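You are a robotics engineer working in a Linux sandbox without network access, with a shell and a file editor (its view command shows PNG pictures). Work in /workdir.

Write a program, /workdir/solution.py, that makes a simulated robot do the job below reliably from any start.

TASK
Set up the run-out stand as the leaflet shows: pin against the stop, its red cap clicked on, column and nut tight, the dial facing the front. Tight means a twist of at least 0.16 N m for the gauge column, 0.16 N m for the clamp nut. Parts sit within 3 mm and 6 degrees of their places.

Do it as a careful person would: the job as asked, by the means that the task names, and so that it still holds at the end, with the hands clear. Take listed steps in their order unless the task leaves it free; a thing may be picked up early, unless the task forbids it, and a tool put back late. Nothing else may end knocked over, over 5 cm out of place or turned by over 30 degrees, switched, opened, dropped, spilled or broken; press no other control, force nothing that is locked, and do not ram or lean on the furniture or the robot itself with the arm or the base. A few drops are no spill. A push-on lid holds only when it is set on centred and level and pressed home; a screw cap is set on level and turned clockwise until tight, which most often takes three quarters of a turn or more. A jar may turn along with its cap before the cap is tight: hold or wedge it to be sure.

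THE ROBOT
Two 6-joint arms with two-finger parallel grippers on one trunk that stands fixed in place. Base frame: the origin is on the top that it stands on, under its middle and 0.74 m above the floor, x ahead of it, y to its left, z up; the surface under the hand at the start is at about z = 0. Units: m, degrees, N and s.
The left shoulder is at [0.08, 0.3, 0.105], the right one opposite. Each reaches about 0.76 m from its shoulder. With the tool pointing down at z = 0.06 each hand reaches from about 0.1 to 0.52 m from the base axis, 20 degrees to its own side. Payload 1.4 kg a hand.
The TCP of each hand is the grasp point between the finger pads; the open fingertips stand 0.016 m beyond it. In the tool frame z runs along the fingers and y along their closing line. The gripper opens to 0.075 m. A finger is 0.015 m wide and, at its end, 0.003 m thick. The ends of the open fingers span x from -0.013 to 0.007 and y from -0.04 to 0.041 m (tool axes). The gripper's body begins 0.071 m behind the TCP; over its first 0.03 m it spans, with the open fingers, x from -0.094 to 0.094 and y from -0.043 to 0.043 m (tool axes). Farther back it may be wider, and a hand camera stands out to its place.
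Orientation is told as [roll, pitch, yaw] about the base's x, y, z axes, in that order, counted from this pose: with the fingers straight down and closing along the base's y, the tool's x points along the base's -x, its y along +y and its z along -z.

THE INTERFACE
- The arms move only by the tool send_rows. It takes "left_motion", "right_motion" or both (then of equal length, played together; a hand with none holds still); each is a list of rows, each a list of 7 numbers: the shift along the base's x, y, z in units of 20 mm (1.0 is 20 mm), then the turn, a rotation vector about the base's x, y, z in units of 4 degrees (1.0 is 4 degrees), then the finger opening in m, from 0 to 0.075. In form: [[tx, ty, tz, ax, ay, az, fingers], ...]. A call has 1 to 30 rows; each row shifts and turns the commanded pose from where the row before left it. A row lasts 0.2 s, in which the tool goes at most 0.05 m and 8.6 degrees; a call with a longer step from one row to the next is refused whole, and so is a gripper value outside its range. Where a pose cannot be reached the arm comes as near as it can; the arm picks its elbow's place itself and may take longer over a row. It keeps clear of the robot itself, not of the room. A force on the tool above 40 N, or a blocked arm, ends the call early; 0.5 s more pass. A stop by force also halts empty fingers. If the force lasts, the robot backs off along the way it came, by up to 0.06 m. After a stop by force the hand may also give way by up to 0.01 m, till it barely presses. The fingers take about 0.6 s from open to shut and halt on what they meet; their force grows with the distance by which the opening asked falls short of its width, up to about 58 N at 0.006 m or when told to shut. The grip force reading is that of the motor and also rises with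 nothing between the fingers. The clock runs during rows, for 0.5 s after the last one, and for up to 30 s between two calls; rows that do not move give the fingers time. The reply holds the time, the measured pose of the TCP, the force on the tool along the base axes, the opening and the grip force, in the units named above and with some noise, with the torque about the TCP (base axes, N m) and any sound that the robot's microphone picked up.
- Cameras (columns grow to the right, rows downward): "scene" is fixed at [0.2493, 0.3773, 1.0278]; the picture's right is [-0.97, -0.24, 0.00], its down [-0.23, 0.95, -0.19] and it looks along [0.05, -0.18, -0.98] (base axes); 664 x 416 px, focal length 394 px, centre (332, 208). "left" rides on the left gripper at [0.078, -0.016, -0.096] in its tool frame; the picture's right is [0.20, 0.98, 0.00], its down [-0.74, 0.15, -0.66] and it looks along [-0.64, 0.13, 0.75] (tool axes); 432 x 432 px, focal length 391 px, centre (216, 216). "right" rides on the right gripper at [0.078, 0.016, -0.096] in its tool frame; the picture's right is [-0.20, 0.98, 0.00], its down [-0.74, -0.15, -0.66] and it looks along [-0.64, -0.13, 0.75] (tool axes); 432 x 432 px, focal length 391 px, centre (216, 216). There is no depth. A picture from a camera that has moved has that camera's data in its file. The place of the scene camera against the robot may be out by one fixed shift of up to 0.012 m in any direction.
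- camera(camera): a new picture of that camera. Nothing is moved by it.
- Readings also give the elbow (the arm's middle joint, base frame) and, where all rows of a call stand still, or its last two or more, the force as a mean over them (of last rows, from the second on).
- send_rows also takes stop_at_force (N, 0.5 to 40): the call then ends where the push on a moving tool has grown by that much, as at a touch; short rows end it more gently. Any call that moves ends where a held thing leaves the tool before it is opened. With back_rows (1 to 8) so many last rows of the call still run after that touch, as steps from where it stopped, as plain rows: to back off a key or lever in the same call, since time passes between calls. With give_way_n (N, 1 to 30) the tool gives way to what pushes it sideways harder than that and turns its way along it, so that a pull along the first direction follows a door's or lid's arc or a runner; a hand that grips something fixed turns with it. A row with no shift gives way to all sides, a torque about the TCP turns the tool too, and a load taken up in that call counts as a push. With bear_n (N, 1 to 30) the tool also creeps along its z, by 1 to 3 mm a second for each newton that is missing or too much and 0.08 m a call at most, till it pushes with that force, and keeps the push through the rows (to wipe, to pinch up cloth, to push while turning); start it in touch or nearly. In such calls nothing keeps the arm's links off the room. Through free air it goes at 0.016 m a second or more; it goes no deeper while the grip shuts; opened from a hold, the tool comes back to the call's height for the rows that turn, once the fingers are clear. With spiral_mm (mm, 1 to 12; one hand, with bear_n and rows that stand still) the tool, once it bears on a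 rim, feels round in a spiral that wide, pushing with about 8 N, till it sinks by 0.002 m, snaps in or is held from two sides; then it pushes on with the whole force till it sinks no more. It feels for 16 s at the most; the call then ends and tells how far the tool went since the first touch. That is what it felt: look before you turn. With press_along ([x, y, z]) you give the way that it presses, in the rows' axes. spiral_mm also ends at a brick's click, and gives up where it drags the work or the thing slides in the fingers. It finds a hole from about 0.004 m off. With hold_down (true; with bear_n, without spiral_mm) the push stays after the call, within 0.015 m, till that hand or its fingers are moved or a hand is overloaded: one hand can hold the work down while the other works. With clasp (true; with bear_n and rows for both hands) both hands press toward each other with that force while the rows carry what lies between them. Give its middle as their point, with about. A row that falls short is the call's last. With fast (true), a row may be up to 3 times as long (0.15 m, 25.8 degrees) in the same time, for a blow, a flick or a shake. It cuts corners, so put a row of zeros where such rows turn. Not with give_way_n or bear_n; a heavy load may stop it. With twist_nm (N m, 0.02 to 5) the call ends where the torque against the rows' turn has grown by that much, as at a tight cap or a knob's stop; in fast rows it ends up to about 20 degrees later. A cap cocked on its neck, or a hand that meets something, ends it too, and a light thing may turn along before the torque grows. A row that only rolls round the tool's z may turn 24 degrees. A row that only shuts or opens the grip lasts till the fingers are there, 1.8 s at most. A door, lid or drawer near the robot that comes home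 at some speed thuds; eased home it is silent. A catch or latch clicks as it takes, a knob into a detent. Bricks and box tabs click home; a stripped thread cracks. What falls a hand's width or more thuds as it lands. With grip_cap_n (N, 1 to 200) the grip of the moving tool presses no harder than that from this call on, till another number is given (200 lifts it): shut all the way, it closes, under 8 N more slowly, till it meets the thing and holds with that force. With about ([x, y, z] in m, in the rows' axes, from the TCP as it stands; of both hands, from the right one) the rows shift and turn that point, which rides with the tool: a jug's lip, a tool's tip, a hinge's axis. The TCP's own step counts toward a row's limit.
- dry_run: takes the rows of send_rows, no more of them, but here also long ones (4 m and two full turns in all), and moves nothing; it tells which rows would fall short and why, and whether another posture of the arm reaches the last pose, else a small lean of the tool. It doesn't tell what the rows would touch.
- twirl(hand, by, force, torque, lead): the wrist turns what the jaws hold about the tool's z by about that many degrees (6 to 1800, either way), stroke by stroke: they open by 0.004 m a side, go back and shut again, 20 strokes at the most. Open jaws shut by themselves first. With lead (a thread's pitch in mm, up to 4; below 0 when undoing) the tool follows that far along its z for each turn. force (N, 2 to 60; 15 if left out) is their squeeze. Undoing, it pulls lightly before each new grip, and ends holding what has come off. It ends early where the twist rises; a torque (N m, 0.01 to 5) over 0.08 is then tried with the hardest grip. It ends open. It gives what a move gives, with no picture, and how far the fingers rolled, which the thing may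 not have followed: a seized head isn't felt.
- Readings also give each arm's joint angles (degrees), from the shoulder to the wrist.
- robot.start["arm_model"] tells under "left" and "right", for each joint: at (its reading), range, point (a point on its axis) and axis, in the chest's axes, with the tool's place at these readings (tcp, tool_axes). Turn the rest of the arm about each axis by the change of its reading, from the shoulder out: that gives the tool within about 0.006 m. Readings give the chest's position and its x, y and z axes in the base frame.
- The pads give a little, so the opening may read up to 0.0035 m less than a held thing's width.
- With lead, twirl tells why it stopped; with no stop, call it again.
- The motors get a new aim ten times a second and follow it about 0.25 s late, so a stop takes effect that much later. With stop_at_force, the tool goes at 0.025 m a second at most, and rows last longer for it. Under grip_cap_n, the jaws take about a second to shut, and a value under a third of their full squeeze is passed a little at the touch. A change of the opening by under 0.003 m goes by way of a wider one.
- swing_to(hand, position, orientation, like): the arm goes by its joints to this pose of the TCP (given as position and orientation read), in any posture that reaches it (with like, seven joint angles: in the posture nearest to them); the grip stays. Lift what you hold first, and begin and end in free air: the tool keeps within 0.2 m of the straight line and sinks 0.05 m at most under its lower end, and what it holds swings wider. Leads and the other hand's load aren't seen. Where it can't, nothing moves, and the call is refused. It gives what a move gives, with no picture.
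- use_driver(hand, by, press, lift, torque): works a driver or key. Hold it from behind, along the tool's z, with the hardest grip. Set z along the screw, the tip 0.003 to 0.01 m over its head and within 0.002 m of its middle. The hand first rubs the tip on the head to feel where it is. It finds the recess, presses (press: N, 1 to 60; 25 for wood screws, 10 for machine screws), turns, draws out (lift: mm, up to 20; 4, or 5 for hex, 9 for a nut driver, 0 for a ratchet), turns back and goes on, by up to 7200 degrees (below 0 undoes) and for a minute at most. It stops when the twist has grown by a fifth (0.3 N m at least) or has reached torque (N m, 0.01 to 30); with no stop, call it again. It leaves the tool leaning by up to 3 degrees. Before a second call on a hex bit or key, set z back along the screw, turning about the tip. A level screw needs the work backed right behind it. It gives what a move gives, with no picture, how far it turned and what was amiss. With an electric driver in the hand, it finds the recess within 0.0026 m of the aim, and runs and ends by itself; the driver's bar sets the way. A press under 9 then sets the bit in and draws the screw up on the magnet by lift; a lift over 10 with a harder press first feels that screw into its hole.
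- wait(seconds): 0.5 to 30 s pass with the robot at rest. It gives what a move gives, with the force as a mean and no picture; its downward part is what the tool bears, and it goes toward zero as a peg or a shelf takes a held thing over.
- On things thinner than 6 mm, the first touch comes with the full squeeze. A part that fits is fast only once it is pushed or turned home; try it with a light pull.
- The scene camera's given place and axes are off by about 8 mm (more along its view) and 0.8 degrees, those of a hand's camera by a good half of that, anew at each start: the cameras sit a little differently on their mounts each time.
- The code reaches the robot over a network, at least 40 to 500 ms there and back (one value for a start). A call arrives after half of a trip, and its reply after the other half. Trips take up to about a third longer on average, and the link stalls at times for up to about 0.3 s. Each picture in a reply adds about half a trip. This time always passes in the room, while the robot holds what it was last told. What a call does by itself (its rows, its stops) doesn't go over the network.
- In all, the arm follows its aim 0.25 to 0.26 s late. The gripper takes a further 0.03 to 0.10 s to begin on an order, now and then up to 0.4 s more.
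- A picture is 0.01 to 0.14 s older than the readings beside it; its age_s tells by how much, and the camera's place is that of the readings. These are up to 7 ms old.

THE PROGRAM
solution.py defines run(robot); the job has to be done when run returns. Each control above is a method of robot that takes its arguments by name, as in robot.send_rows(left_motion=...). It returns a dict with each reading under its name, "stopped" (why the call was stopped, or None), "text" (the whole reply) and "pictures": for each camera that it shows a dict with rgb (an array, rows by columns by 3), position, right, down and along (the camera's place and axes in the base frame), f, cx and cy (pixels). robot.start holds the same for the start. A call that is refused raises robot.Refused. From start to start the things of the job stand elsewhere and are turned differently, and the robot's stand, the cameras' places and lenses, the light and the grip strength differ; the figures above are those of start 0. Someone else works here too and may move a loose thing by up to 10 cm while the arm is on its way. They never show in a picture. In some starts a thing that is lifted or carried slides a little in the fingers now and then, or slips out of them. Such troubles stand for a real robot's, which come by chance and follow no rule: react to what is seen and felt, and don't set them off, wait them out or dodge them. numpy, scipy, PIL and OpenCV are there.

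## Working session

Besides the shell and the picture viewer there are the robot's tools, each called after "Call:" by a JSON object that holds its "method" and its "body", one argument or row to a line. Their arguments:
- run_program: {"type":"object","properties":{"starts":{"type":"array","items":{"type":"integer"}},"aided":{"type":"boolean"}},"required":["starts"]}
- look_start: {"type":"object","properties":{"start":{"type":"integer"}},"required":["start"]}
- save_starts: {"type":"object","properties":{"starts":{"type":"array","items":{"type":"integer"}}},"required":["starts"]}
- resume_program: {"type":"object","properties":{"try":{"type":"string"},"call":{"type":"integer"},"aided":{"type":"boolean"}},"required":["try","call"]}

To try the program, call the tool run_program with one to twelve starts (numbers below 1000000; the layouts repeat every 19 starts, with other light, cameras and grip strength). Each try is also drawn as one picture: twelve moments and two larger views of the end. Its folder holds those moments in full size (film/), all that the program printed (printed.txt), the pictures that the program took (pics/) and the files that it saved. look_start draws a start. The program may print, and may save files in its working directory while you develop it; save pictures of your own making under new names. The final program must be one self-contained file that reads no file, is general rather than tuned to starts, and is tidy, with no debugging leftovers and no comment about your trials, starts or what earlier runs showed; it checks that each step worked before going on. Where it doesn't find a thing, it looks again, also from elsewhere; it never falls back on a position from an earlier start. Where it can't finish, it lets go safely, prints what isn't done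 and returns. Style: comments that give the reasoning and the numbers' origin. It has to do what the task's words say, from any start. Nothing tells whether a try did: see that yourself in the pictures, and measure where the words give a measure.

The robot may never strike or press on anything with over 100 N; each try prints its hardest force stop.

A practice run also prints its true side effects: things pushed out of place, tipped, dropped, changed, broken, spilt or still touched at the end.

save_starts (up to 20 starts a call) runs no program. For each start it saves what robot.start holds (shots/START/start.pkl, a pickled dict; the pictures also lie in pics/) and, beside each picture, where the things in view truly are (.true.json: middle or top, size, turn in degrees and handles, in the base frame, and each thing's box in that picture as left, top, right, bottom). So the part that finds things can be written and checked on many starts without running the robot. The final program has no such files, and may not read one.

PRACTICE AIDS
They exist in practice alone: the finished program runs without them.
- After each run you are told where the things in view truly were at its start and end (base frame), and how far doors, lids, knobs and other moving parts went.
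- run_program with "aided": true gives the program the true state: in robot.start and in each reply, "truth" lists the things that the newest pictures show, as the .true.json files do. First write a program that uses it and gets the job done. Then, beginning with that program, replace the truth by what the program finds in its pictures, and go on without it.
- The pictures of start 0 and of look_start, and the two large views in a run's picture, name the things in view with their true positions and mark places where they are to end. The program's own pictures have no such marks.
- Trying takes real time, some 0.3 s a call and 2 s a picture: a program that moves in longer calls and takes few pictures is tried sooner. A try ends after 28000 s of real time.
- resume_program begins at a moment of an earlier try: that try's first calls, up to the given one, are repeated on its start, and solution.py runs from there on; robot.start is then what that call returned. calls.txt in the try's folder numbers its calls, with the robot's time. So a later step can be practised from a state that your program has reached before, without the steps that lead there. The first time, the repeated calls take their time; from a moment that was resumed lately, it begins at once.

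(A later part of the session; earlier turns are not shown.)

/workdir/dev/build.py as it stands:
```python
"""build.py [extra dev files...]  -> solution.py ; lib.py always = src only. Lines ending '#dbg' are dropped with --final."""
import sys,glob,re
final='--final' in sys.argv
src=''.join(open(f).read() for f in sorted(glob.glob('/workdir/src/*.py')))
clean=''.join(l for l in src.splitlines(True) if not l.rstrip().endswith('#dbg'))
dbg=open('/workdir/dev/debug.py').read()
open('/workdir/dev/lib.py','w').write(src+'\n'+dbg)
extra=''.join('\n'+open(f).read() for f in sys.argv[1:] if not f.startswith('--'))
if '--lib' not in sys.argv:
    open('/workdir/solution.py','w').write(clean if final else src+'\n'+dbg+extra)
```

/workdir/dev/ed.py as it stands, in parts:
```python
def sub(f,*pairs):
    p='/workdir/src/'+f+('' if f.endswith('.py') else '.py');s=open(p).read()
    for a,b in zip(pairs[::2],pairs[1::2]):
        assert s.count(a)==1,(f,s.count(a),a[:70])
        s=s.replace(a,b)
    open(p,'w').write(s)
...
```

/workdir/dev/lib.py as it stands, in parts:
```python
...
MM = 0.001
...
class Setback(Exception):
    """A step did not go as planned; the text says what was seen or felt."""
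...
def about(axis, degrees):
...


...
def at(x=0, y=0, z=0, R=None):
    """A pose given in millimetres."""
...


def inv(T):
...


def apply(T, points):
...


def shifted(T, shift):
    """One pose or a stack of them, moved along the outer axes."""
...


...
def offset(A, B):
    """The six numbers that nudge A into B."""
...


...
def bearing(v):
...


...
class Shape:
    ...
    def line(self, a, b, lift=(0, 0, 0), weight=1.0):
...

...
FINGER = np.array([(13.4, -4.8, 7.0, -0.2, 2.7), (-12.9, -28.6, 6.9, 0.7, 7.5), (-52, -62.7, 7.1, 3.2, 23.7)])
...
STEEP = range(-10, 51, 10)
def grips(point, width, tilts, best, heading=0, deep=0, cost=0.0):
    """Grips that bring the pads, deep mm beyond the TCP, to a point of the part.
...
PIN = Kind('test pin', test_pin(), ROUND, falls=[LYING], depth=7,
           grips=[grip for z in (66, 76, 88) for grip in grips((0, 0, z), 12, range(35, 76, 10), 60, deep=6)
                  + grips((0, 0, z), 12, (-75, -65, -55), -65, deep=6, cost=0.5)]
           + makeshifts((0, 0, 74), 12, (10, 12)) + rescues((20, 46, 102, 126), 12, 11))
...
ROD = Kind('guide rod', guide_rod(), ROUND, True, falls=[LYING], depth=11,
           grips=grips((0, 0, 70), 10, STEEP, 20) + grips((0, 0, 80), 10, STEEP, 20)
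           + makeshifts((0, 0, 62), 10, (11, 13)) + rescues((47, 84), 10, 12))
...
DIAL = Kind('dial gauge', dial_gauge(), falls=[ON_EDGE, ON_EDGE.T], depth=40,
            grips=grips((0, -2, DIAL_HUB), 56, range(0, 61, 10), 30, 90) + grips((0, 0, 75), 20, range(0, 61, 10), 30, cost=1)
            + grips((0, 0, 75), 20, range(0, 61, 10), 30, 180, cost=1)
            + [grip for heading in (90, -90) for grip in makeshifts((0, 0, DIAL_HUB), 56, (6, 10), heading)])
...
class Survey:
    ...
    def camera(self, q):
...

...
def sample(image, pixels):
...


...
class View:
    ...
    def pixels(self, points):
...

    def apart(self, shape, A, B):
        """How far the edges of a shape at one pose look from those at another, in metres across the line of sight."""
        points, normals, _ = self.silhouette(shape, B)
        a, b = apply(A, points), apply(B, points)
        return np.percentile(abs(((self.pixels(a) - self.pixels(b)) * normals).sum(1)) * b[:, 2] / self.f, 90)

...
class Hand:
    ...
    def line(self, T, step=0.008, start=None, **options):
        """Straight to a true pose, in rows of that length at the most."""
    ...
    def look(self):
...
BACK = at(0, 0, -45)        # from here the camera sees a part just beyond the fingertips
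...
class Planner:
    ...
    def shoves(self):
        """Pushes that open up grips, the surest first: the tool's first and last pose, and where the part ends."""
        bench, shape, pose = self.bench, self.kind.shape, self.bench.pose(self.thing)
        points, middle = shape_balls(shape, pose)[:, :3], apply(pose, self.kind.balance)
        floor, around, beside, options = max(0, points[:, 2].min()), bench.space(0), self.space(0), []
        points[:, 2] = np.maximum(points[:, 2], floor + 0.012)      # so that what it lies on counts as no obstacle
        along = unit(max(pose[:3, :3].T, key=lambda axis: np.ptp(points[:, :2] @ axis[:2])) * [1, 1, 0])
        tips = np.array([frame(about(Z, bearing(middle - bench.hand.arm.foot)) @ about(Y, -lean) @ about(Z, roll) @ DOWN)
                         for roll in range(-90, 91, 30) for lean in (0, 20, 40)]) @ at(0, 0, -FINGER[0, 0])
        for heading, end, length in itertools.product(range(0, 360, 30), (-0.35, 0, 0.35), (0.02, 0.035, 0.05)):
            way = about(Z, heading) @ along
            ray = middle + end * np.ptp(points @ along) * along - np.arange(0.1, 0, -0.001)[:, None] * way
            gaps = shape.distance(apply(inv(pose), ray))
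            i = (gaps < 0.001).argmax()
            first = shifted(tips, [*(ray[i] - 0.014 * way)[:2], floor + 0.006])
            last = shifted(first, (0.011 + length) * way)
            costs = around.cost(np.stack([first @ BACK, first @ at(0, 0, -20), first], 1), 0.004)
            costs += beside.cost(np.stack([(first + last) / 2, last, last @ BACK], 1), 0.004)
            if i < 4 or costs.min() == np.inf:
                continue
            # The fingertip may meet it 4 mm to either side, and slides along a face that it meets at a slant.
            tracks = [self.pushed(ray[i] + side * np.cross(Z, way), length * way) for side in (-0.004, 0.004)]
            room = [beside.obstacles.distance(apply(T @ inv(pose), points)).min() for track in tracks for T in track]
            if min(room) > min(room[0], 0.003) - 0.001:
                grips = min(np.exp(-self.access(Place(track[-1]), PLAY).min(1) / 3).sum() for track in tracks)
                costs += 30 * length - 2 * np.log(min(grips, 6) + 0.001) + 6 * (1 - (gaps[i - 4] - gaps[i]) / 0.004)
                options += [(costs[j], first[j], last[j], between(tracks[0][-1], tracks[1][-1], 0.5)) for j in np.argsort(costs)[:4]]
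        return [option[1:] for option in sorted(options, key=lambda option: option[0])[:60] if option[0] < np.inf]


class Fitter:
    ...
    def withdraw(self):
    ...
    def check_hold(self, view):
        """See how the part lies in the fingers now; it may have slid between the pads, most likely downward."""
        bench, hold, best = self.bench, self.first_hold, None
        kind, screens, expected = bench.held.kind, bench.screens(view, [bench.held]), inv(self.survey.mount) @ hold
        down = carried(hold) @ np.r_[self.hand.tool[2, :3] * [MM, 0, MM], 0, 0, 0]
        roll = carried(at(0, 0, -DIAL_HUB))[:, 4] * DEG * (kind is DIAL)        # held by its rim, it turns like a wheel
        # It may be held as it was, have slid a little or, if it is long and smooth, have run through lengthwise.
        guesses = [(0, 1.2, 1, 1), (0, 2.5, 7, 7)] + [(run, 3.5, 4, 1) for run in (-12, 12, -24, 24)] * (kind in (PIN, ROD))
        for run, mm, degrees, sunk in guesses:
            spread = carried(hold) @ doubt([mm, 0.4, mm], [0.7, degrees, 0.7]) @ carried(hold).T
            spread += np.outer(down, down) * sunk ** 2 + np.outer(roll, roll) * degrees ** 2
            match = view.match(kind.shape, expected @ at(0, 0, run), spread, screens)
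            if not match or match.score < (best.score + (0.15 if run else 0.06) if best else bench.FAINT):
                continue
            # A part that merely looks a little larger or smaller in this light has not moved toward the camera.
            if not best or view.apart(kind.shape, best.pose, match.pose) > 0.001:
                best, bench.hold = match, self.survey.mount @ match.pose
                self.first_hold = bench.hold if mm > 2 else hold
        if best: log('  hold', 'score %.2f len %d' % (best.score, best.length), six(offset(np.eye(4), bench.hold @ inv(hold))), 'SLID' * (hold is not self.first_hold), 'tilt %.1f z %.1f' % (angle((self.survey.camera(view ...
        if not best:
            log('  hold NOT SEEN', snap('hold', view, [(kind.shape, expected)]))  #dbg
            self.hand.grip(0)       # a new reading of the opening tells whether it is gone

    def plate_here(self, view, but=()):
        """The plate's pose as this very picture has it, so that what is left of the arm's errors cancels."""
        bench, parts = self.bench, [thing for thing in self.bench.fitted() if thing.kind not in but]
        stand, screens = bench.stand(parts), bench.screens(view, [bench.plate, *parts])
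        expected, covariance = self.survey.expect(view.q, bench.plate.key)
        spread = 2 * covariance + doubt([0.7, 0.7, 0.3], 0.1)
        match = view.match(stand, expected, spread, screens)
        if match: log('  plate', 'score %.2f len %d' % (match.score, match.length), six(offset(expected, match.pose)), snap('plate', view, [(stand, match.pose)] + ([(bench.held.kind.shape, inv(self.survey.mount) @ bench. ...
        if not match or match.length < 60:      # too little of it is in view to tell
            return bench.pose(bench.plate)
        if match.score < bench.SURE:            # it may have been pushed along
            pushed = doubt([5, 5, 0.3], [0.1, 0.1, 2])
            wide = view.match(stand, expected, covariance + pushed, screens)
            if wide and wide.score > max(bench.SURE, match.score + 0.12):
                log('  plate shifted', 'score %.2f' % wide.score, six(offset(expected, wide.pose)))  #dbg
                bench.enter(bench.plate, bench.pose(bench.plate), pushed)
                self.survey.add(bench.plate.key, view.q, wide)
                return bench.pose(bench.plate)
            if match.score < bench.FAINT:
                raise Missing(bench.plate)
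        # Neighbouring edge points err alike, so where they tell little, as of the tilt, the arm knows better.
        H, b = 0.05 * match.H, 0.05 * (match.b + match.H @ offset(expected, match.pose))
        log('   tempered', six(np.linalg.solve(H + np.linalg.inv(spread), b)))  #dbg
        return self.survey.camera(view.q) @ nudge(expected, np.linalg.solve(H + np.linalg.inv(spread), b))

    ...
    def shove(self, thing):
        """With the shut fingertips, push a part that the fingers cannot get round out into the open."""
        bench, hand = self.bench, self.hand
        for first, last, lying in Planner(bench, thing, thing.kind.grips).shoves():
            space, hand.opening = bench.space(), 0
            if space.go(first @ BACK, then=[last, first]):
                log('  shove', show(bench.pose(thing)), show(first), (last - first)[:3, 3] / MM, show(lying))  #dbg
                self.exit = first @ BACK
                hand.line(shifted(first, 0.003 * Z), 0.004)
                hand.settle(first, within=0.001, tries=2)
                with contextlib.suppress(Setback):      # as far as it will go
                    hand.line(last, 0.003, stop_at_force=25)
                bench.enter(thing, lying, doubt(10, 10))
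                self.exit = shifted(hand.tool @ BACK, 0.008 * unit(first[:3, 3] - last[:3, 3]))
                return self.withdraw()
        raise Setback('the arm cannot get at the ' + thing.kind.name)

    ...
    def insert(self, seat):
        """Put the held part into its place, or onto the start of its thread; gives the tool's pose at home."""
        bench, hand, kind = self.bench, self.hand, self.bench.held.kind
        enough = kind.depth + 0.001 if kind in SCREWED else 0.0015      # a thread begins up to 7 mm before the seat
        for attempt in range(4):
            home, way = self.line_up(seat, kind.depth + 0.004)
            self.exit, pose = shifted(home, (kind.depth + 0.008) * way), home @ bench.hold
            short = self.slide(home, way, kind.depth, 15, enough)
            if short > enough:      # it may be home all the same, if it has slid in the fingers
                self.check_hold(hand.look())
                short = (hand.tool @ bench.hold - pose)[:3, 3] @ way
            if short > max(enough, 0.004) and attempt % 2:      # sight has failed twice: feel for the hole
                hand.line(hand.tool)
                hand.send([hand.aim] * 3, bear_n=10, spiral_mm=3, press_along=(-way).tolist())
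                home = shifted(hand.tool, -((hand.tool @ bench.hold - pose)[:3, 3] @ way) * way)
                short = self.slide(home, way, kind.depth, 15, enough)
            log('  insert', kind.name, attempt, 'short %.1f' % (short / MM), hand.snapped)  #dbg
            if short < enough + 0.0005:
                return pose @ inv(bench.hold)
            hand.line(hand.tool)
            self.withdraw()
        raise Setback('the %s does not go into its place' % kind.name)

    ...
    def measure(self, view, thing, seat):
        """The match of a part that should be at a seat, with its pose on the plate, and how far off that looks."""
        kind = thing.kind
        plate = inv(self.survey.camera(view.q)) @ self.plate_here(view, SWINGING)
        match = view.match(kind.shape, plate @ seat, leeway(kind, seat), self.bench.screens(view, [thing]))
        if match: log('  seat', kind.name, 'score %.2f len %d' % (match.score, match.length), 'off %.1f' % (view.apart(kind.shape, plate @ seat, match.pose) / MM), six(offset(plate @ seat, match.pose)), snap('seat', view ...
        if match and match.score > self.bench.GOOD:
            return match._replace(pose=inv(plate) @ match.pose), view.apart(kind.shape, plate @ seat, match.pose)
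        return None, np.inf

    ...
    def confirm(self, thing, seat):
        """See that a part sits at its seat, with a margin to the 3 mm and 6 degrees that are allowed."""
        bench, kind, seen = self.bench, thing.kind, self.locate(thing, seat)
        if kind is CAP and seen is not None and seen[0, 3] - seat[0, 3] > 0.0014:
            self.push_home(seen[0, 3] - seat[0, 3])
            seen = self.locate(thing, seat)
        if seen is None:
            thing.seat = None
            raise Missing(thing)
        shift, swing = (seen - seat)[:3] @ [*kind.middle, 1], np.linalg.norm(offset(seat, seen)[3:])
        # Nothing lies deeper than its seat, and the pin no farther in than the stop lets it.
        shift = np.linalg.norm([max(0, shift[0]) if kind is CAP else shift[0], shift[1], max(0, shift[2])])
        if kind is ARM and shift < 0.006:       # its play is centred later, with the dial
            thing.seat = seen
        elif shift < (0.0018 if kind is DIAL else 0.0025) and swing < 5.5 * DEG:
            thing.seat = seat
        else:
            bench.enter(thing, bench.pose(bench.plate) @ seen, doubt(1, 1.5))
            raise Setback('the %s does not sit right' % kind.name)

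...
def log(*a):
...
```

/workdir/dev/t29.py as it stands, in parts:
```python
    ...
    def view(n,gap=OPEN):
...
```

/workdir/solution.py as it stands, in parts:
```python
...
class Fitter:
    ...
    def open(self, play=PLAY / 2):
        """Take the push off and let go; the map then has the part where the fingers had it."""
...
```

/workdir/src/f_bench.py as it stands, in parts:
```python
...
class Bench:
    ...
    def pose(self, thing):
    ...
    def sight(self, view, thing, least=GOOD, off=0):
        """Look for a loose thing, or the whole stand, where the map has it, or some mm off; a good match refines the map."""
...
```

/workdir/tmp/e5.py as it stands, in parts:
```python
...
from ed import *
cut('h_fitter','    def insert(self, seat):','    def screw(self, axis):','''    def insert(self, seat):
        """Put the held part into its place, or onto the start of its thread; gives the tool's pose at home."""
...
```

View /workdir/tmp/m.jpg

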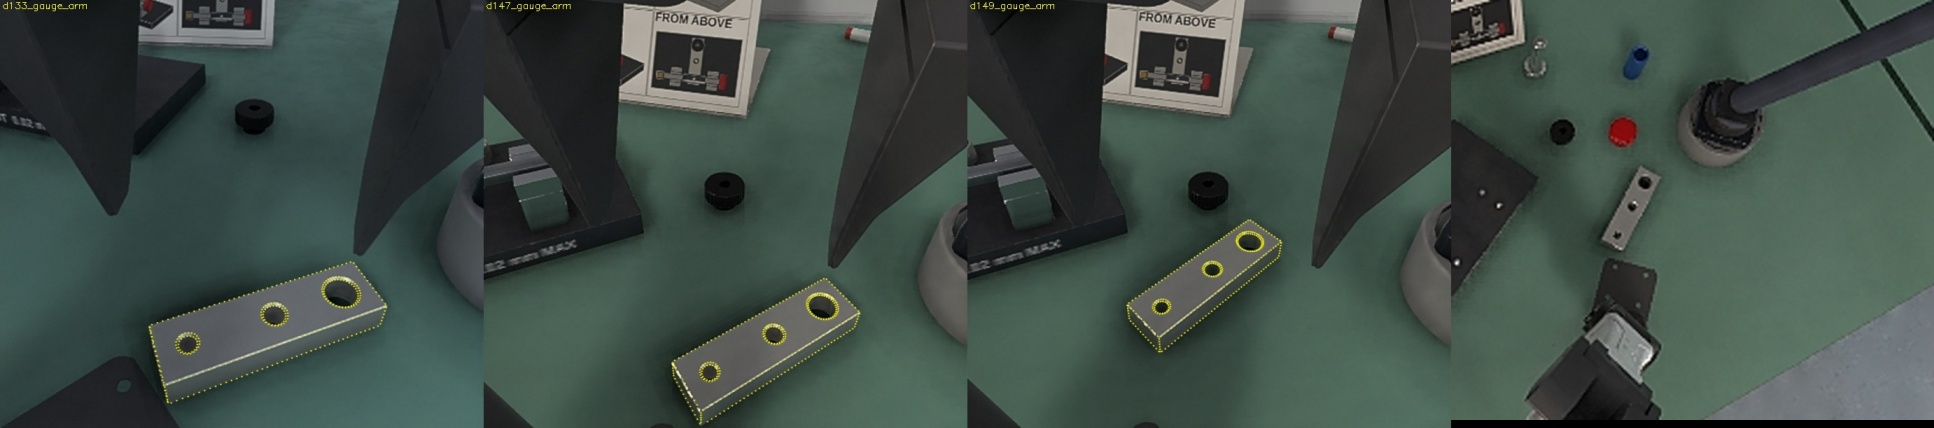

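```bash
cd /workdir; cat > tmp/e1.py <<'E'
import sys; sys.path.insert(0,'dev')
from ed import *
sub('d_view','''    def apart(self, shape, A, B):''','''    def first_step(self, rows):
        """Of rows of points across a smooth surface, the first past which the brightness changes sharply, or None."""
        tone = sample(self.tone, self.pixels(rows)).mean((1, 2)) + 25
        sharp = abs(np.log(tone[3:] / tone[:-3])) > 4 * self.FAINT
        return sharp.argmax() + 1 if sharp.any() else None

    def apart(self, shape, A, B):''')
sub('h_fitter','''        # It may be held as it was, have slid a little or, if it is long and smooth, have run through lengthwise.
        guesses = [(0, 1.2, 1, 1), (0, 2.5, 7, 7)] + [(run, 3.5, 4, 1) for run in (-12, 12, -24, 24)] * (kind in (PIN, ROD))
''','''        # It may be held as it was, have slid a little or, if it is long and smooth, have run through lengthwise.
        by_its_top = kind is ROD and hold[2, 2] < -0.5
        runs = (-12, 12, -24, 24) * (kind in (PIN, ROD) and not by_its_top)
        guesses = [(0, 1.2, 1, 1), (0, 2.5, 7, 7)] + [(run, 3.5, 4, 1) for run in runs]
''','''                self.first_hold = bench.hold if mm > 2 else hold
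''','''                self.first_hold = bench.hold if mm > 2 else hold
        if best and by_its_top:
            self.find_rod_end(view, best.pose)
            best = best._replace(pose=inv(self.survey.mount) @ bench.hold)  #dbg
''','''    def plate_here(self, view, but=()):''','''    def find_rod_end(self, view, seen):
        """The held rod's outline hardly tells how far it has run through the fingers, but its chamfer does.

        From the fingertips up, that is the first edge across the smooth side.
        """
        bench = self.bench
        heights = np.arange(apply(inv(bench.hold), FINGER[0, 0] * MM * Z)[2] / MM - 2, 120, 0.5)
        spokes = np.array([about(Z, bearing(inv(seen)[:3, 3]) + angle)[:, 0] for angle in range(-30, 31, 10)])
        row = view.first_step(apply(seen, MM * (5 * spokes + heights[:, None, None] * Z)))
        log('   rod end', row is not None and '%.1f' % (heights[row] - 92.3))  #dbg
        if row is not None and abs(heights[row] - 92.3) > 2.5:
            bench.hold = self.first_hold = bench.hold @ at(0, 0, heights[row] - 92.3)

    def plate_here(self, view, but=()):''',
'''            hand.line(hand.tool)
            self.withdraw()
        raise Setback('the %s does not go into its place' % kind.name)''','''            hand.line(hand.tool)
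            self.exit = shifted(hand.tool, max(0.004, kind.depth + 0.008 - short) * way)
            self.withdraw()
        raise Setback('the %s does not go into its place' % kind.name)''',
'''        if match and match.score > self.bench.GOOD:
            return match._replace''','''        if match and match.score > self.bench.SURE:
            return match._replace''',
'''        shift, swing = (seen - seat)[:3] @ [*kind.middle, 1], np.linalg.norm(offset(seat, seen)[3:])
''','''        # The dial leans by some degrees in its hole whatever is done, which leaves less for a turn about its stem.
        shift, swing = (seen - seat)[:3] @ [*kind.middle, 1], np.linalg.norm(offset(seat, seen)[3:] * [1, 1, 1 + (kind is DIAL)])
''',
'''                self.exit = first @ BACK
                hand.line(shifted(first, 0.003 * Z), 0.004)
''','''                self.exit, view, middle = first @ BACK, hand.look(), apply(bench.pose(thing), thing.kind.middle)
                match = bench.sight(view, thing, off=4)     # with the arm folded so far, the map is some mm out
                fix = apply(self.survey.camera(view.q) @ match.pose, thing.kind.middle) - middle if match else 0.003 * Z
                first, last = shifted(first, fix), shifted(last, fix)
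                log('   fix', fix / MM, bool(match))  #dbg
                hand.line(shifted(first, 0.003 * Z), 0.004)
''',
'''floor + 0.006])''','''np.clip(middle[2], floor + 0.006, floor + 0.009)])''')
sub('b_parts',"grips((0, 0, 80), 10, STEEP, 20)","grips((0, 0, 80), 10, STEEP, 20, cost=0.7)")
E
python tmp/e1.py && python dev/build.py && cat dev/ed.py | head -20; grep -n "def sight" -A3 src/f_bench.py >/dev/null; cat src/g_finder.py
```

```text
def sub(f,*pairs):
    p='/workdir/src/'+f+('' if f.endswith('.py') else '.py');s=open(p).read()
    for a,b in zip(pairs[::2],pairs[1::2]):
        assert s.count(a)==1,(f,s.count(a),a[:70])
        s=s.replace(a,b)
    open(p,'w').write(s)
def cut(f,start,end,new):
    p='/workdir/src/'+f+('' if f.endswith('.py') else '.py');s=open(p).read()
    assert s.count(start)==1,(f,s.count(start),start)
    i=s.index(start);j=s.index(end,i+1) if end else len(s)
    open(p,'w').write(s[:i]+new+s[j:])


# ---------------------------------------------------------------- finding things

def guesses(view, eye, kind, stances, floor, known, wanted, count=5):
    """Rough poses of a thing that lies on a level floor, where a picture shows something not yet known.

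    wanted tells for points whether the thing's middle may be there. Gives (score, pose, how rough in metres).
    """
    free = cv2.dilate(view.cover(known, inv(eye)) | view.blind, np.ones((7, 7))) == 0
    paint = (free & (view.colours == kind.colour)).astype(np.float32)
    seeds = cv2.blur(paint, (9, 9)) > 0.3
    if not floor:       # the room beyond the mat is grey too
        seeds &= cv2.blur((view.colours == MAT).astype(np.float32), (31, 31)) > 0.2
    rows, columns = np.nonzero(seeds)
    height = floor + np.mean([apply(stance, kind.middle)[2] for stance, _ in stances])
    rays = view.rays(np.c_[columns, rows]) @ eye[:3, :3].T
    spots = eye[:3, 3] + rays * ((eye[2, 3] - height) / np.maximum(-rays[:, 2:], 1e-3))
    spots = spots[wanted(spots)] if len(spots) else spots
    found = []
    while len(spots) > 8:       # patch by patch, as the outline changes with the side from which it is seen
        patch = np.linalg.norm(spots - spots[0], axis=1) < 2 * kind.radius + 0.03
        seeds, spots = spots[patch], spots[~patch]
        if len(seeds) > 8:
            found += _search_patch(view, eye, kind, stances, floor, seeds, view.field * free[..., None], paint)
    best = []
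    for guess in sorted(found, key=lambda guess: -guess[0]):
        if len(best) < count and not any(alike(kind, guess[1], other[1], 3 * guess[2]) for other in best):
            best.append(guess)
    return best


def _search_patch(view, eye, kind, stances, floor, seeds, field, paint):
    """The best place near the seeds for each stance and heading, by the picture's edges and colour."""
    to_camera, centre = inv(eye), seeds.mean(0) * [1, 1, 0] + floor * Z
    pixel = apply(to_camera, centre)[2] / view.f
    step = max(1.8 * pixel, kind.radius / 16)
    field, paint = (cv2.GaussianBlur(image, (0, 0), 0.75 * step / pixel) for image in (field, paint))
    # Steel shows its colour only in places, so the middle may lie some way from any seed.
    reach = round(0.6 * kind.radius / step)
    cells = ((seeds - centre)[:, :2] / step).round().astype(int)
    corner = cells.min(0) - reach
    grid = np.zeros(cells.max(0) - corner + reach + 1, np.uint8)
    grid[tuple((cells - corner).T)] = 1
    cells = np.argwhere(cv2.dilate(grid, cv2.getStructuringElement(cv2.MORPH_ELLIPSE, (2 * reach + 1,) * 2))) + corner
    shifts = np.c_[cells * step, np.zeros(len(cells))]
    seen_shifts = (shifts @ eye[:3, :3]).astype(np.float32)[:, None]
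    found = []
    for stance, period in stances:
        across = np.linalg.norm(apply(stance, kind.shape.edges[:, :3])[:, :2], axis=1).max()
        for heading in np.arange(0, period, 1.5 * step / across / DEG) if period > 360 / ROUND else [0]:
            pose = frame(about(Z, heading), centre) @ stance
            points, normals, weights = (a[::1 + len(a) // 90] for a in view.silhouette(kind.shape, to_camera @ pose))
            edge = apply(to_camera @ pose, points).astype(np.float32)
            inside = (0.6 * edge[::6] + 0.4 * apply(to_camera @ pose, kind.middle)).astype(np.float32)
            scores = agreement(field, view.pixels(edge + seen_shifts), normals, weights)
            scores += 0.1 * sample(paint, view.pixels(inside + seen_shifts)).mean(1)
            found.append((scores.max(), shifted(pose, shifts[scores.argmax()]), step))
    return found


def alike(kind, A, B, within):
    """Whether two poses of a thing put all its points in the same places, but for its symmetry."""
    D = inv(A) @ B @ kind.turns
    shift = np.linalg.norm(D[:, :3, :3] @ kind.middle + D[:, :3, 3] - kind.middle, axis=1)
    swing = np.sqrt(np.maximum(0, 3 - np.trace(D[:, :3, :3], axis1=1, axis2=2))) - 0.13 * (len(kind.turns) >= ROUND)
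    return (shift + kind.radius * np.maximum(swing, 0)).min() < within


def right_colours(view, kind, seen):
    """Whether a thing at a pose in the camera's frame has its own colour.

    A dial shows its white face or its dark back, the cap its plain top or its dark hole.
    """
    if kind is DIAL:
        hub = apply(seen, MM * DIAL_HUB * Z)
        front = unit(hub) @ seen[:3, 1]
        disc = apply(seen, MM * np.array([(x, -9.6 * np.sign(front), DIAL_HUB + z) for x in (-12, 12) for z in (-12, 12)]))
        if abs(front) < 0.25 or not view.shows(hub, -0.02) or sample(view.blind, view.pixels(disc)[None]).any():
            return True
        light = np.median(view.tone[(view.colours == MAT) | (view.blind == 0)])
        return (np.median(sample(view.tone, view.pixels(disc)[None])) > 0.9 * light) == (front > 0)
    if kind is CAP and abs(unit(seen[:3, 3]) @ seen[:3, 2]) > 0.5:
        open_end = seen[:3, 3] @ seen[:3, 2] > 0
        face = [(x, y, 0 if open_end else 16.6) for x, y in ((0, 0), (10, 0), (-10, 0), (0, 10), (0, -10))]
        middle, *round_it = sample(view.tone[..., 0].copy(), view.pixels(apply(seen, MM * np.array(face)))[None])[0]
        if (middle < 0.7 * np.median(round_it)) != open_end:
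            return False
    colours = view.colours[view.cover(kind.shape, seen) > view.blind]
    return kind.colour == GREY or (colours == kind.colour).sum() > 0.35 * len(colours)


def in_scene(view, kind, known, feet):
    """The best fit of a large thing in the scene camera's picture, if it is a sure one."""
    eye, fits = camera_pose(view.picture), []

    def wanted(spots):
        return (spots[:, 0] > 0) & (np.linalg.norm(spots[:, None] - feet, axis=2).min(1) < 0.3 + 1.8 * kind.radius)

    for _, pose, rough in guesses(view, eye, kind, kind.stances, 0, known, wanted, 8):
        fits.append(view.match(kind.shape, inv(eye) @ pose, doubt([rough / MM, rough / MM, 8], [0.8, 0.8, 3]),
                               Shape().fill(known, inv(eye)), 2))
    fits = [(fit.score * fit.length / (fit.length + 60), fit.pose) for fit in fits if fit]
    belief, seen = max(fits, key=lambda fit: fit[0], default=(0, None))
    log('scene', kind.name, '%.2f' % belief)  #dbg
    if belief > Bench.GOOD:
        pose = eye @ seen
        return frame(about(Z, bearing(pose[:3, 0])), pose[:3, 3] * [1, 1, 0])


# belief: the share of its edge that was found, less for a part view; pairs: of views and matches, best first.
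Fit = namedtuple('Fit', 'belief pose option pairs')


class Finder:
    """Puts things on the map, at first and again after they have moved."""
    REACH = 0.66        # farther from its foot the arm can take nothing up
    # Joints 2 to 6 for looking round with the hand well above the parts: by the foot, mid-table and far out.
    CLOSE, NEAR, FAR = DEG * np.array([-35, 100, 99, -10, 110]), Hand.DRAWN_IN, DEG * np.array([-5, 74, 99, 0, 0])

    def __init__(self, bench, middle):
        self.bench, self.hand, self.survey = bench, bench.hand, bench.survey
        self.heading = bearing(middle - self.hand.arm.foot)

    def _fit(self, view, thing, pose, covariance):
        return view.match(thing.kind.shape, inv(self.survey.camera(view.q)) @ pose,
                          covariance + self.survey.view_doubt(view.q, pose), self.bench.screens(view, [thing]), 2)

    def _best_views(self, views, thing, pose):
        """Up to three pictures that show most of a thing at a pose, and largest."""
        def worth(view):
            seen = inv(self.survey.camera(view.q)) @ pose
            if not view.shows(apply(seen, thing.kind.middle), thing.kind.radius):
                return 0
            return view.trace(thing.kind.shape, seen, self.bench.screens(view, [thing]))[2].sum() / np.linalg.norm(seen[:3, 3])

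        worths = [worth(view) for view in views]
        return [views[i] for i in np.argsort(worths)[::-1][:3] if worths[i] > 0.3 * max(worths)]

    def rank(self, thing, options, views):
        """The fits that the pictures bear out near some rough poses, best first."""
        kind, fits = thing.kind, []
        for pose, covariance in options:
            showing = self._best_views(views, thing, pose)
            first = showing and self._fit(showing[0], thing, pose, covariance)
            if not first or first.score < Bench.GOOD - 0.05:
                continue
            fitted = self.survey.camera(showing[0].q) @ first.pose
            if any(alike(kind, fitted, fit.pose, 0.002) for fit in fits):
                continue
            # The other pictures have to show it at a pose that agrees with the first.
            left = np.linalg.inv(np.linalg.inv(covariance) + 0.05 * first.H) + self.survey.view_doubt(showing[0].q, fitted)
            matches = [first] + [self._fit(view, thing, fitted, left) for view in showing[1:]]
            pairs = sorted([pair for pair in zip(showing, matches) if pair[1]], key=lambda pair: -pair[1].score)
            # A short piece of edge fits nearly anywhere, so it takes a good part of the whole to convince.
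            found = sum(m.score * m.length * (1 if right_colours(view, kind, m.pose) else 0.6) for view, m in pairs)
            belief = found / (sum(m.length for _, m in pairs) + 0.2 * View.silhouette(kind.shape, first.pose)[2].sum())
            belief -= 0.06 * sum(other is thing and alike(kind, fitted, phantom, 0.008) for other, phantom in self.bench.phantoms)
            fits.append(Fit(belief - 0.03 * (fitted[2, 2] < 0.9), fitted, (pose, covariance), pairs))
        fits.sort(key=lambda fit: -fit.belief)
        log(' rank', kind.name, len(views), len(options), [round(float(fit.belief), 2) for fit in fits[:4]], fits and show(fits[0].pose))  #dbg
        return [fit for fit in fits if fit.belief > Bench.GOOD - 0.05]

    def choose(self, thing, options_in, views, least):
        """Put a thing on the map where the pictures show it; options_in gives rough poses for some pictures.

        What is faint, cut off or far away may be something else, so the hand goes and takes a closer look.
        """
        def convinces(fit, least):
            return fit.belief > least and min(np.linalg.norm(match.pose[:3, 3]) for _, match in fit.pairs) < 0.47

        def ranked(views, *options):
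            views = [self.bench.unexplained(view, thing) for view in views]
            return self.rank(thing, [*options, *options_in(views)], views)

        fits, seen = ranked(views), []
        best = fits[0] if fits and convinces(fits[0], 0.64) else None
        for fit in fits:
            middle = apply(fit.pose, thing.kind.middle)
            if not best and len(seen) < 2 and all(np.linalg.norm(middle - other) > 0.05 for other in seen):
                seen.append(middle)
                close = list(filter(None, [self.bench.inspect(middle, side, 40, 0.19 + thing.kind.radius) for side in (-40, 40)]))
                views += close
                closer = ranked(close, fit.option) if close else [fit]
                best = closer[0] if closer and convinces(closer[0], least) else None
        if best:
            (view, match), *others = best.pairs
            self.bench.enter(thing, *best.option)
            self.survey.add(thing.key, view.q, match)
            log('  found', thing.kind.name, (1000 * apply(best.pose, thing.kind.middle)).round(), 'TRUE', true(thing.kind), snap(thing.kind.name, view, [(thing.kind.shape, match.pose)]))  #dbg
            for view, _ in others:
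                self.bench.sight(view, thing)
            if thing.kind in TELLTALES and not self.bench.sunk(thing):
                self.orient(thing, best.pairs)
        return bool(best)

    def orient(self, thing, pairs):
        """Make sure which way round a part lies, if need be by a close look at each end."""
        bench, pose, reverse = self.bench, self.bench.pose(thing), TELLTALES[thing.kind][1]
        evidence, end = sum(bench.way_round(view, thing, match.pose) for view, match in pairs), TELLTALES[thing.kind][0].edges[-1, :3]
        for heading, turned in itertools.product((0, 60), (pose, pose @ reverse)):
            log('  way round', thing.kind.name, '%.1f' % evidence)  #dbg
            view = abs(evidence) < 15 and bench.inspect(apply(turned, end), heading, 25, 0.17)
            match = view and bench.sight(view, thing, bench.FAINT)
            evidence += bench.way_round(view, thing, match.pose) if match else 0
        if evidence < 0:
            bench.enter(thing, bench.pose(thing) @ reverse, doubt(2, 1))

    def on_floors(self, thing, views, stances, near, within, floors=((0, None),), lean=0.3):
        """Rough poses of a thing that are worth a closer fit; a floor is a height and the thing that it is the top of."""
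        found, options = [], []
        for floor, under in floors:
            def wanted(spots, floor=floor, under=under):
                ok = np.linalg.norm((spots - near)[:, :2], axis=1) < within
                if under:
                    ok &= under.kind.shape.distance(apply(inv(self.bench.pose(under)), spots * [1, 1, 0] + 0.8 * floor * Z)) < 0
                return ok

            known = self.bench.obstacles([thing, under])
            for view in views:
                found += guesses(view, self.survey.camera(view.q), thing.kind, stances, floor, known, wanted, 4 + len(stances))
        for _, pose, rough in sorted(found, key=lambda guess: -guess[0]):
            if len(options) < 8 + 3 * len(stances) and not any(alike(thing.kind, pose, other, 2 * rough) for other, _ in options):
                spread = doubt([1.5 * rough / MM, 1.5 * rough / MM, 0.3 + 0.6 * lean], [lean, lean, 4])
                to_part = carried(frame(pose[:3, :3], -pose[:3, :3] @ thing.kind.middle))
                options.append((pose, to_part @ spread @ to_part.T))
        return options

    def in_holder(self, thing):
        """The poses that a part can have in its hole of the holder, whichever way round that stands."""
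        if thing.kind not in HOLES:
            return []
        x, z = HOLES[thing.kind]
        return [(holder @ turn @ at(x, 0, z, about(Z, heading)), doubt([2, 2, 0.5], [1, 1, 8]))
                for holder in self.bench.poses(HOLDER) for turn in HOLDER.turns
                for heading in (range(0, 360, 30) if thing.kind is DIAL else [0])]

    def upright(self, thing, views, least):
        """Search for a thing that stands as it was laid out."""
        def options_in(views):
            return self.in_holder(thing) or self.on_floors(thing, views, thing.kind.stances[:1], self.hand.arm.foot, self.REACH)

        return self.choose(thing, options_in, views, least)

    def anyhow(self, thing, views, near, within, least, hints=(), lean=0.3):
        """Search for a thing that may lie on any side, on the table, the plate or the holder."""
        stances, floors = thing.kind.stances[thing.kind in HOLES:], [(0, None)]
        for kind, top in ((PLATE, SEAT), (HOLDER, HOLDER_TOP)) if thing.kind.grips else ():
            floors += [(MM * top, other) for other in self.bench.loose(kind)]

        def options_in(views):
            return [*hints, *self.in_holder(thing), *self.on_floors(thing, views, stances, near, within, floors, lean)]

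        return self.choose(thing, options_in, views, least)

    def sweep(self, posture):
        """Pictures of all the table that the arm can work on; each overlaps two thirds of the last."""
        headings, views = self.heading + np.arange(-72, 73, 18), []
        for heading in headings[::1 if self.hand.q[0] < self.heading * DEG else -1]:
            if self.bench.space().reach(np.r_[heading * DEG, posture]):
                views.append(self.bench.wide_look())
        return views

    def note_spots(self, views):
        """Where a part may be put down: bare mat in some picture, or where a part stands now."""
        bench, disc = self.bench, np.array([0.012 * r * about(Z, a)[:, 0] for r in range(4) for a in range(0, 360, 30)])
        bench.spots = [bench.pose(thing)[:3, 3] * [1, 1, 0] for thing in bench.things if thing.kind.grips and not bench.sunk(thing)]
        for r, heading in itertools.product((0.23, 0.28, 0.33), self.heading + np.arange(-90, 91, 6)):
            spot = self.hand.arm.foot + r * about(Z, heading)[:, 0]
            for view in views:
                seen = apply(inv(self.survey.camera(view.q)), spot + disc)
                if view.shows(seen[0], -0.045) and (view.colours[tuple(view.pixels(seen).astype(int).T[::-1])] == MAT).all():
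                    bench.spots.append(spot)
                    break

    def first(self):
        """Find everything, and learn the arm's errors on the way; False if the work is not for this arm."""
        bench, hand = self.bench, self.hand
        for gap in 0.02, 0.045, OPEN:
            hand.grip(gap)
            hand.seat_camera(hand.look())
        bench.unsure = Shape().block((-900, -900, 0), (900, 900, 95))       # the column is the tallest on the table
        views, scene = self.sweep(self.NEAR), bench.scene()
        if not self.upright(bench.plate, views[len(views) // 2 - 1:][:3], bench.SURE):
            views += self.sweep(self.FAR)
            if not self.upright(bench.plate, views, bench.SURE):
                return False
        if np.linalg.norm(bench.pose(bench.plate)[:3, 3] - hand.arm.foot) > 0.44:
            return False
        for view, thing in itertools.product(views, bench.loose(LEAFLET)):
            bench.sight(view, thing)
        # Large things go first, so that small ones are not taken for their corners.
        kinds = [HOLDER, STOP, SLEEVE, CAP, ARM, VEE, VEE, COLUMN, NUT, PIN, DIAL, ROD] + [LEAFLET] * (not bench.loose(LEAFLET))
        missing = [Thing(kind) for kind in kinds]
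        missing = [thing for thing in missing if thing.kind in HOLES or not self.upright(thing, views, bench.SURE)]
        for holder in bench.poses(HOLDER):
            bench.unsure.fill(Shape().block((-88, -35, 0), (88, 35, 165)), holder)
            views += filter(None, [bench.inspect(holder[:3, 3] + 0.08 * Z, heading, 55, 0.27) for heading in (-35, 35)])
        missing = [thing for thing in missing if thing.kind not in HOLES or not self.upright(thing, views, bench.GOOD - 0.05)]
        for posture in self.CLOSE, self.FAR:
            if missing:
                more = self.sweep(posture)
                missing = [thing for thing in missing if not self.upright(thing, more, bench.SURE)]
                views += more
        missing = [thing for thing in missing if not self.upright(thing, views, bench.GOOD)]
        for thing in missing:
            if thing.kind is not LEAFLET and not self.anyhow(thing, views, hand.arm.foot, self.REACH, bench.GOOD):
                self.again(thing, bench.pose(bench.plate))
        bench.unsure = Shape()
        self.calibrate(scene)
        self.note_spots(views)
        return True

    def calibrate(self, scene):
        """See the plate from seven sides, which tells the errors of all joints apart; then place the scene camera."""
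        bench = self.bench
        for heading, slant, distance, y in ((0, 35, 0.26, 0), (70, 35, 0.22, 0), (60, 55, 0.16, 20), (0, 10, 0.2, 0),
                                            (0, 60, 0.18, -33), (-60, 55, 0.16, 20), (-90, 35, 0.2, 0)):
            view = bench.inspect(apply(bench.pose(bench.plate), MM * np.array([0, y, SEAT])), heading, slant, distance)
            if view and not bench.sight(view, bench.plate):
                self.again(bench.plate, bench.pose(bench.plate))
                scene = bench.scene()
        log('errors', self.survey.errors / DEG, six(offset(self.hand.nominal, self.survey.mount)))  #dbg
        # The arm's model is tied to where its tool is read at the start, so the error there shifts the map against the mast.
        start = read_pose(self.hand.robot.start, self.hand.side)
        bench.body = robot_body([self.hand, bench.idle], [bench.idle], (self.survey.tool(self.hand.arm.solve(start)) - start)[0, 3])
        eye, plate = camera_pose(scene.picture), bench.pose(bench.plate)
        match = scene.match(PLATE.shape, inv(eye) @ plate, doubt([20, 20, 10], [0.6, 0.6, 2]), bench.solids([bench.plate], eye))
        if match and match.score > bench.SURE:
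            bench.scene_eye = plate @ inv(match.pose)
        if match: log('scene eye', '%.2f' % match.score, six(offset(inv(eye) @ plate, match.pose)))  #dbg

    def again(self, thing, last, hints=()):
        """Find a thing that has been moved or has fallen: first round its last pose, then everywhere."""
        bench, near, views = self.bench, last[:3, 3] * [1, 1, 0], []
        riders = {other: inv(last) @ bench.pose(other) for other in bench.things if thing.kind is HOLDER and bench.sunk(other)}
        riders.update({other: other.seat for other in bench.fitted() if thing is bench.plate})
        tall = max(corners[:, 2].max() for corners in thing.kind.shape.corners) if thing.kind not in HOLES else 0.03
        bench.unsure = Shape().lathe([(130, 0, 0), (130, tall / MM, 0)], near / MM)
        bench.things = [other for other in bench.things if other is not thing and other not in riders]
        for other, pose in riders.items():
            bench.unsure.fill(other.kind.shape, last @ pose)
        hints = [(pose, doubt(2.5, 3)) for pose in hints]

        def found():
            for sides in (-30, 30), (-80, 80, 0):
                views.extend(filter(None, [bench.inspect(near + 0.02 * Z, side, 35 if side else 10, 0.28) for side in sides]))
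                if self.anyhow(thing, views, near, 0.17, bench.SURE, hints):
                    return True
            if self.anyhow(thing, views, near, 0.17, bench.SURE, lean=8):
                return True
            views.extend(self.sweep(self.CLOSE) + self.sweep(self.NEAR) + self.sweep(self.FAR))
            return self.anyhow(thing, views, self.hand.arm.foot, self.REACH, bench.GOOD, hints, 5)

        try:
            if not found():
                raise Setback('the %s is not to be found' % thing.kind.name)
        finally:
            log('  truly', true(thing.kind)); keep(bench, thing, views, last, hints)  #dbg
            bench.things += riders
            bench.unsure = Shape()
        for other, pose in riders.items():
            if other.seat is None:
                self.choose(other, lambda _, other=other: self.in_holder(other), views, bench.FAINT)
```

```bash
cd /workdir; python - <<'E'
import sys; sys.path.insert(0,'dev')
from ed import *
sub('h_fitter',"bearing(inv(seen)[:3, 3]) + angle)[:, 0] for angle in","bearing(inv(seen)[:3, 3]) + side)[:, 0] for side in")
E
python dev/build.py; python -c "import ast;ast.parse(open('solution.py').read())"
```

```text
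(no output)
```

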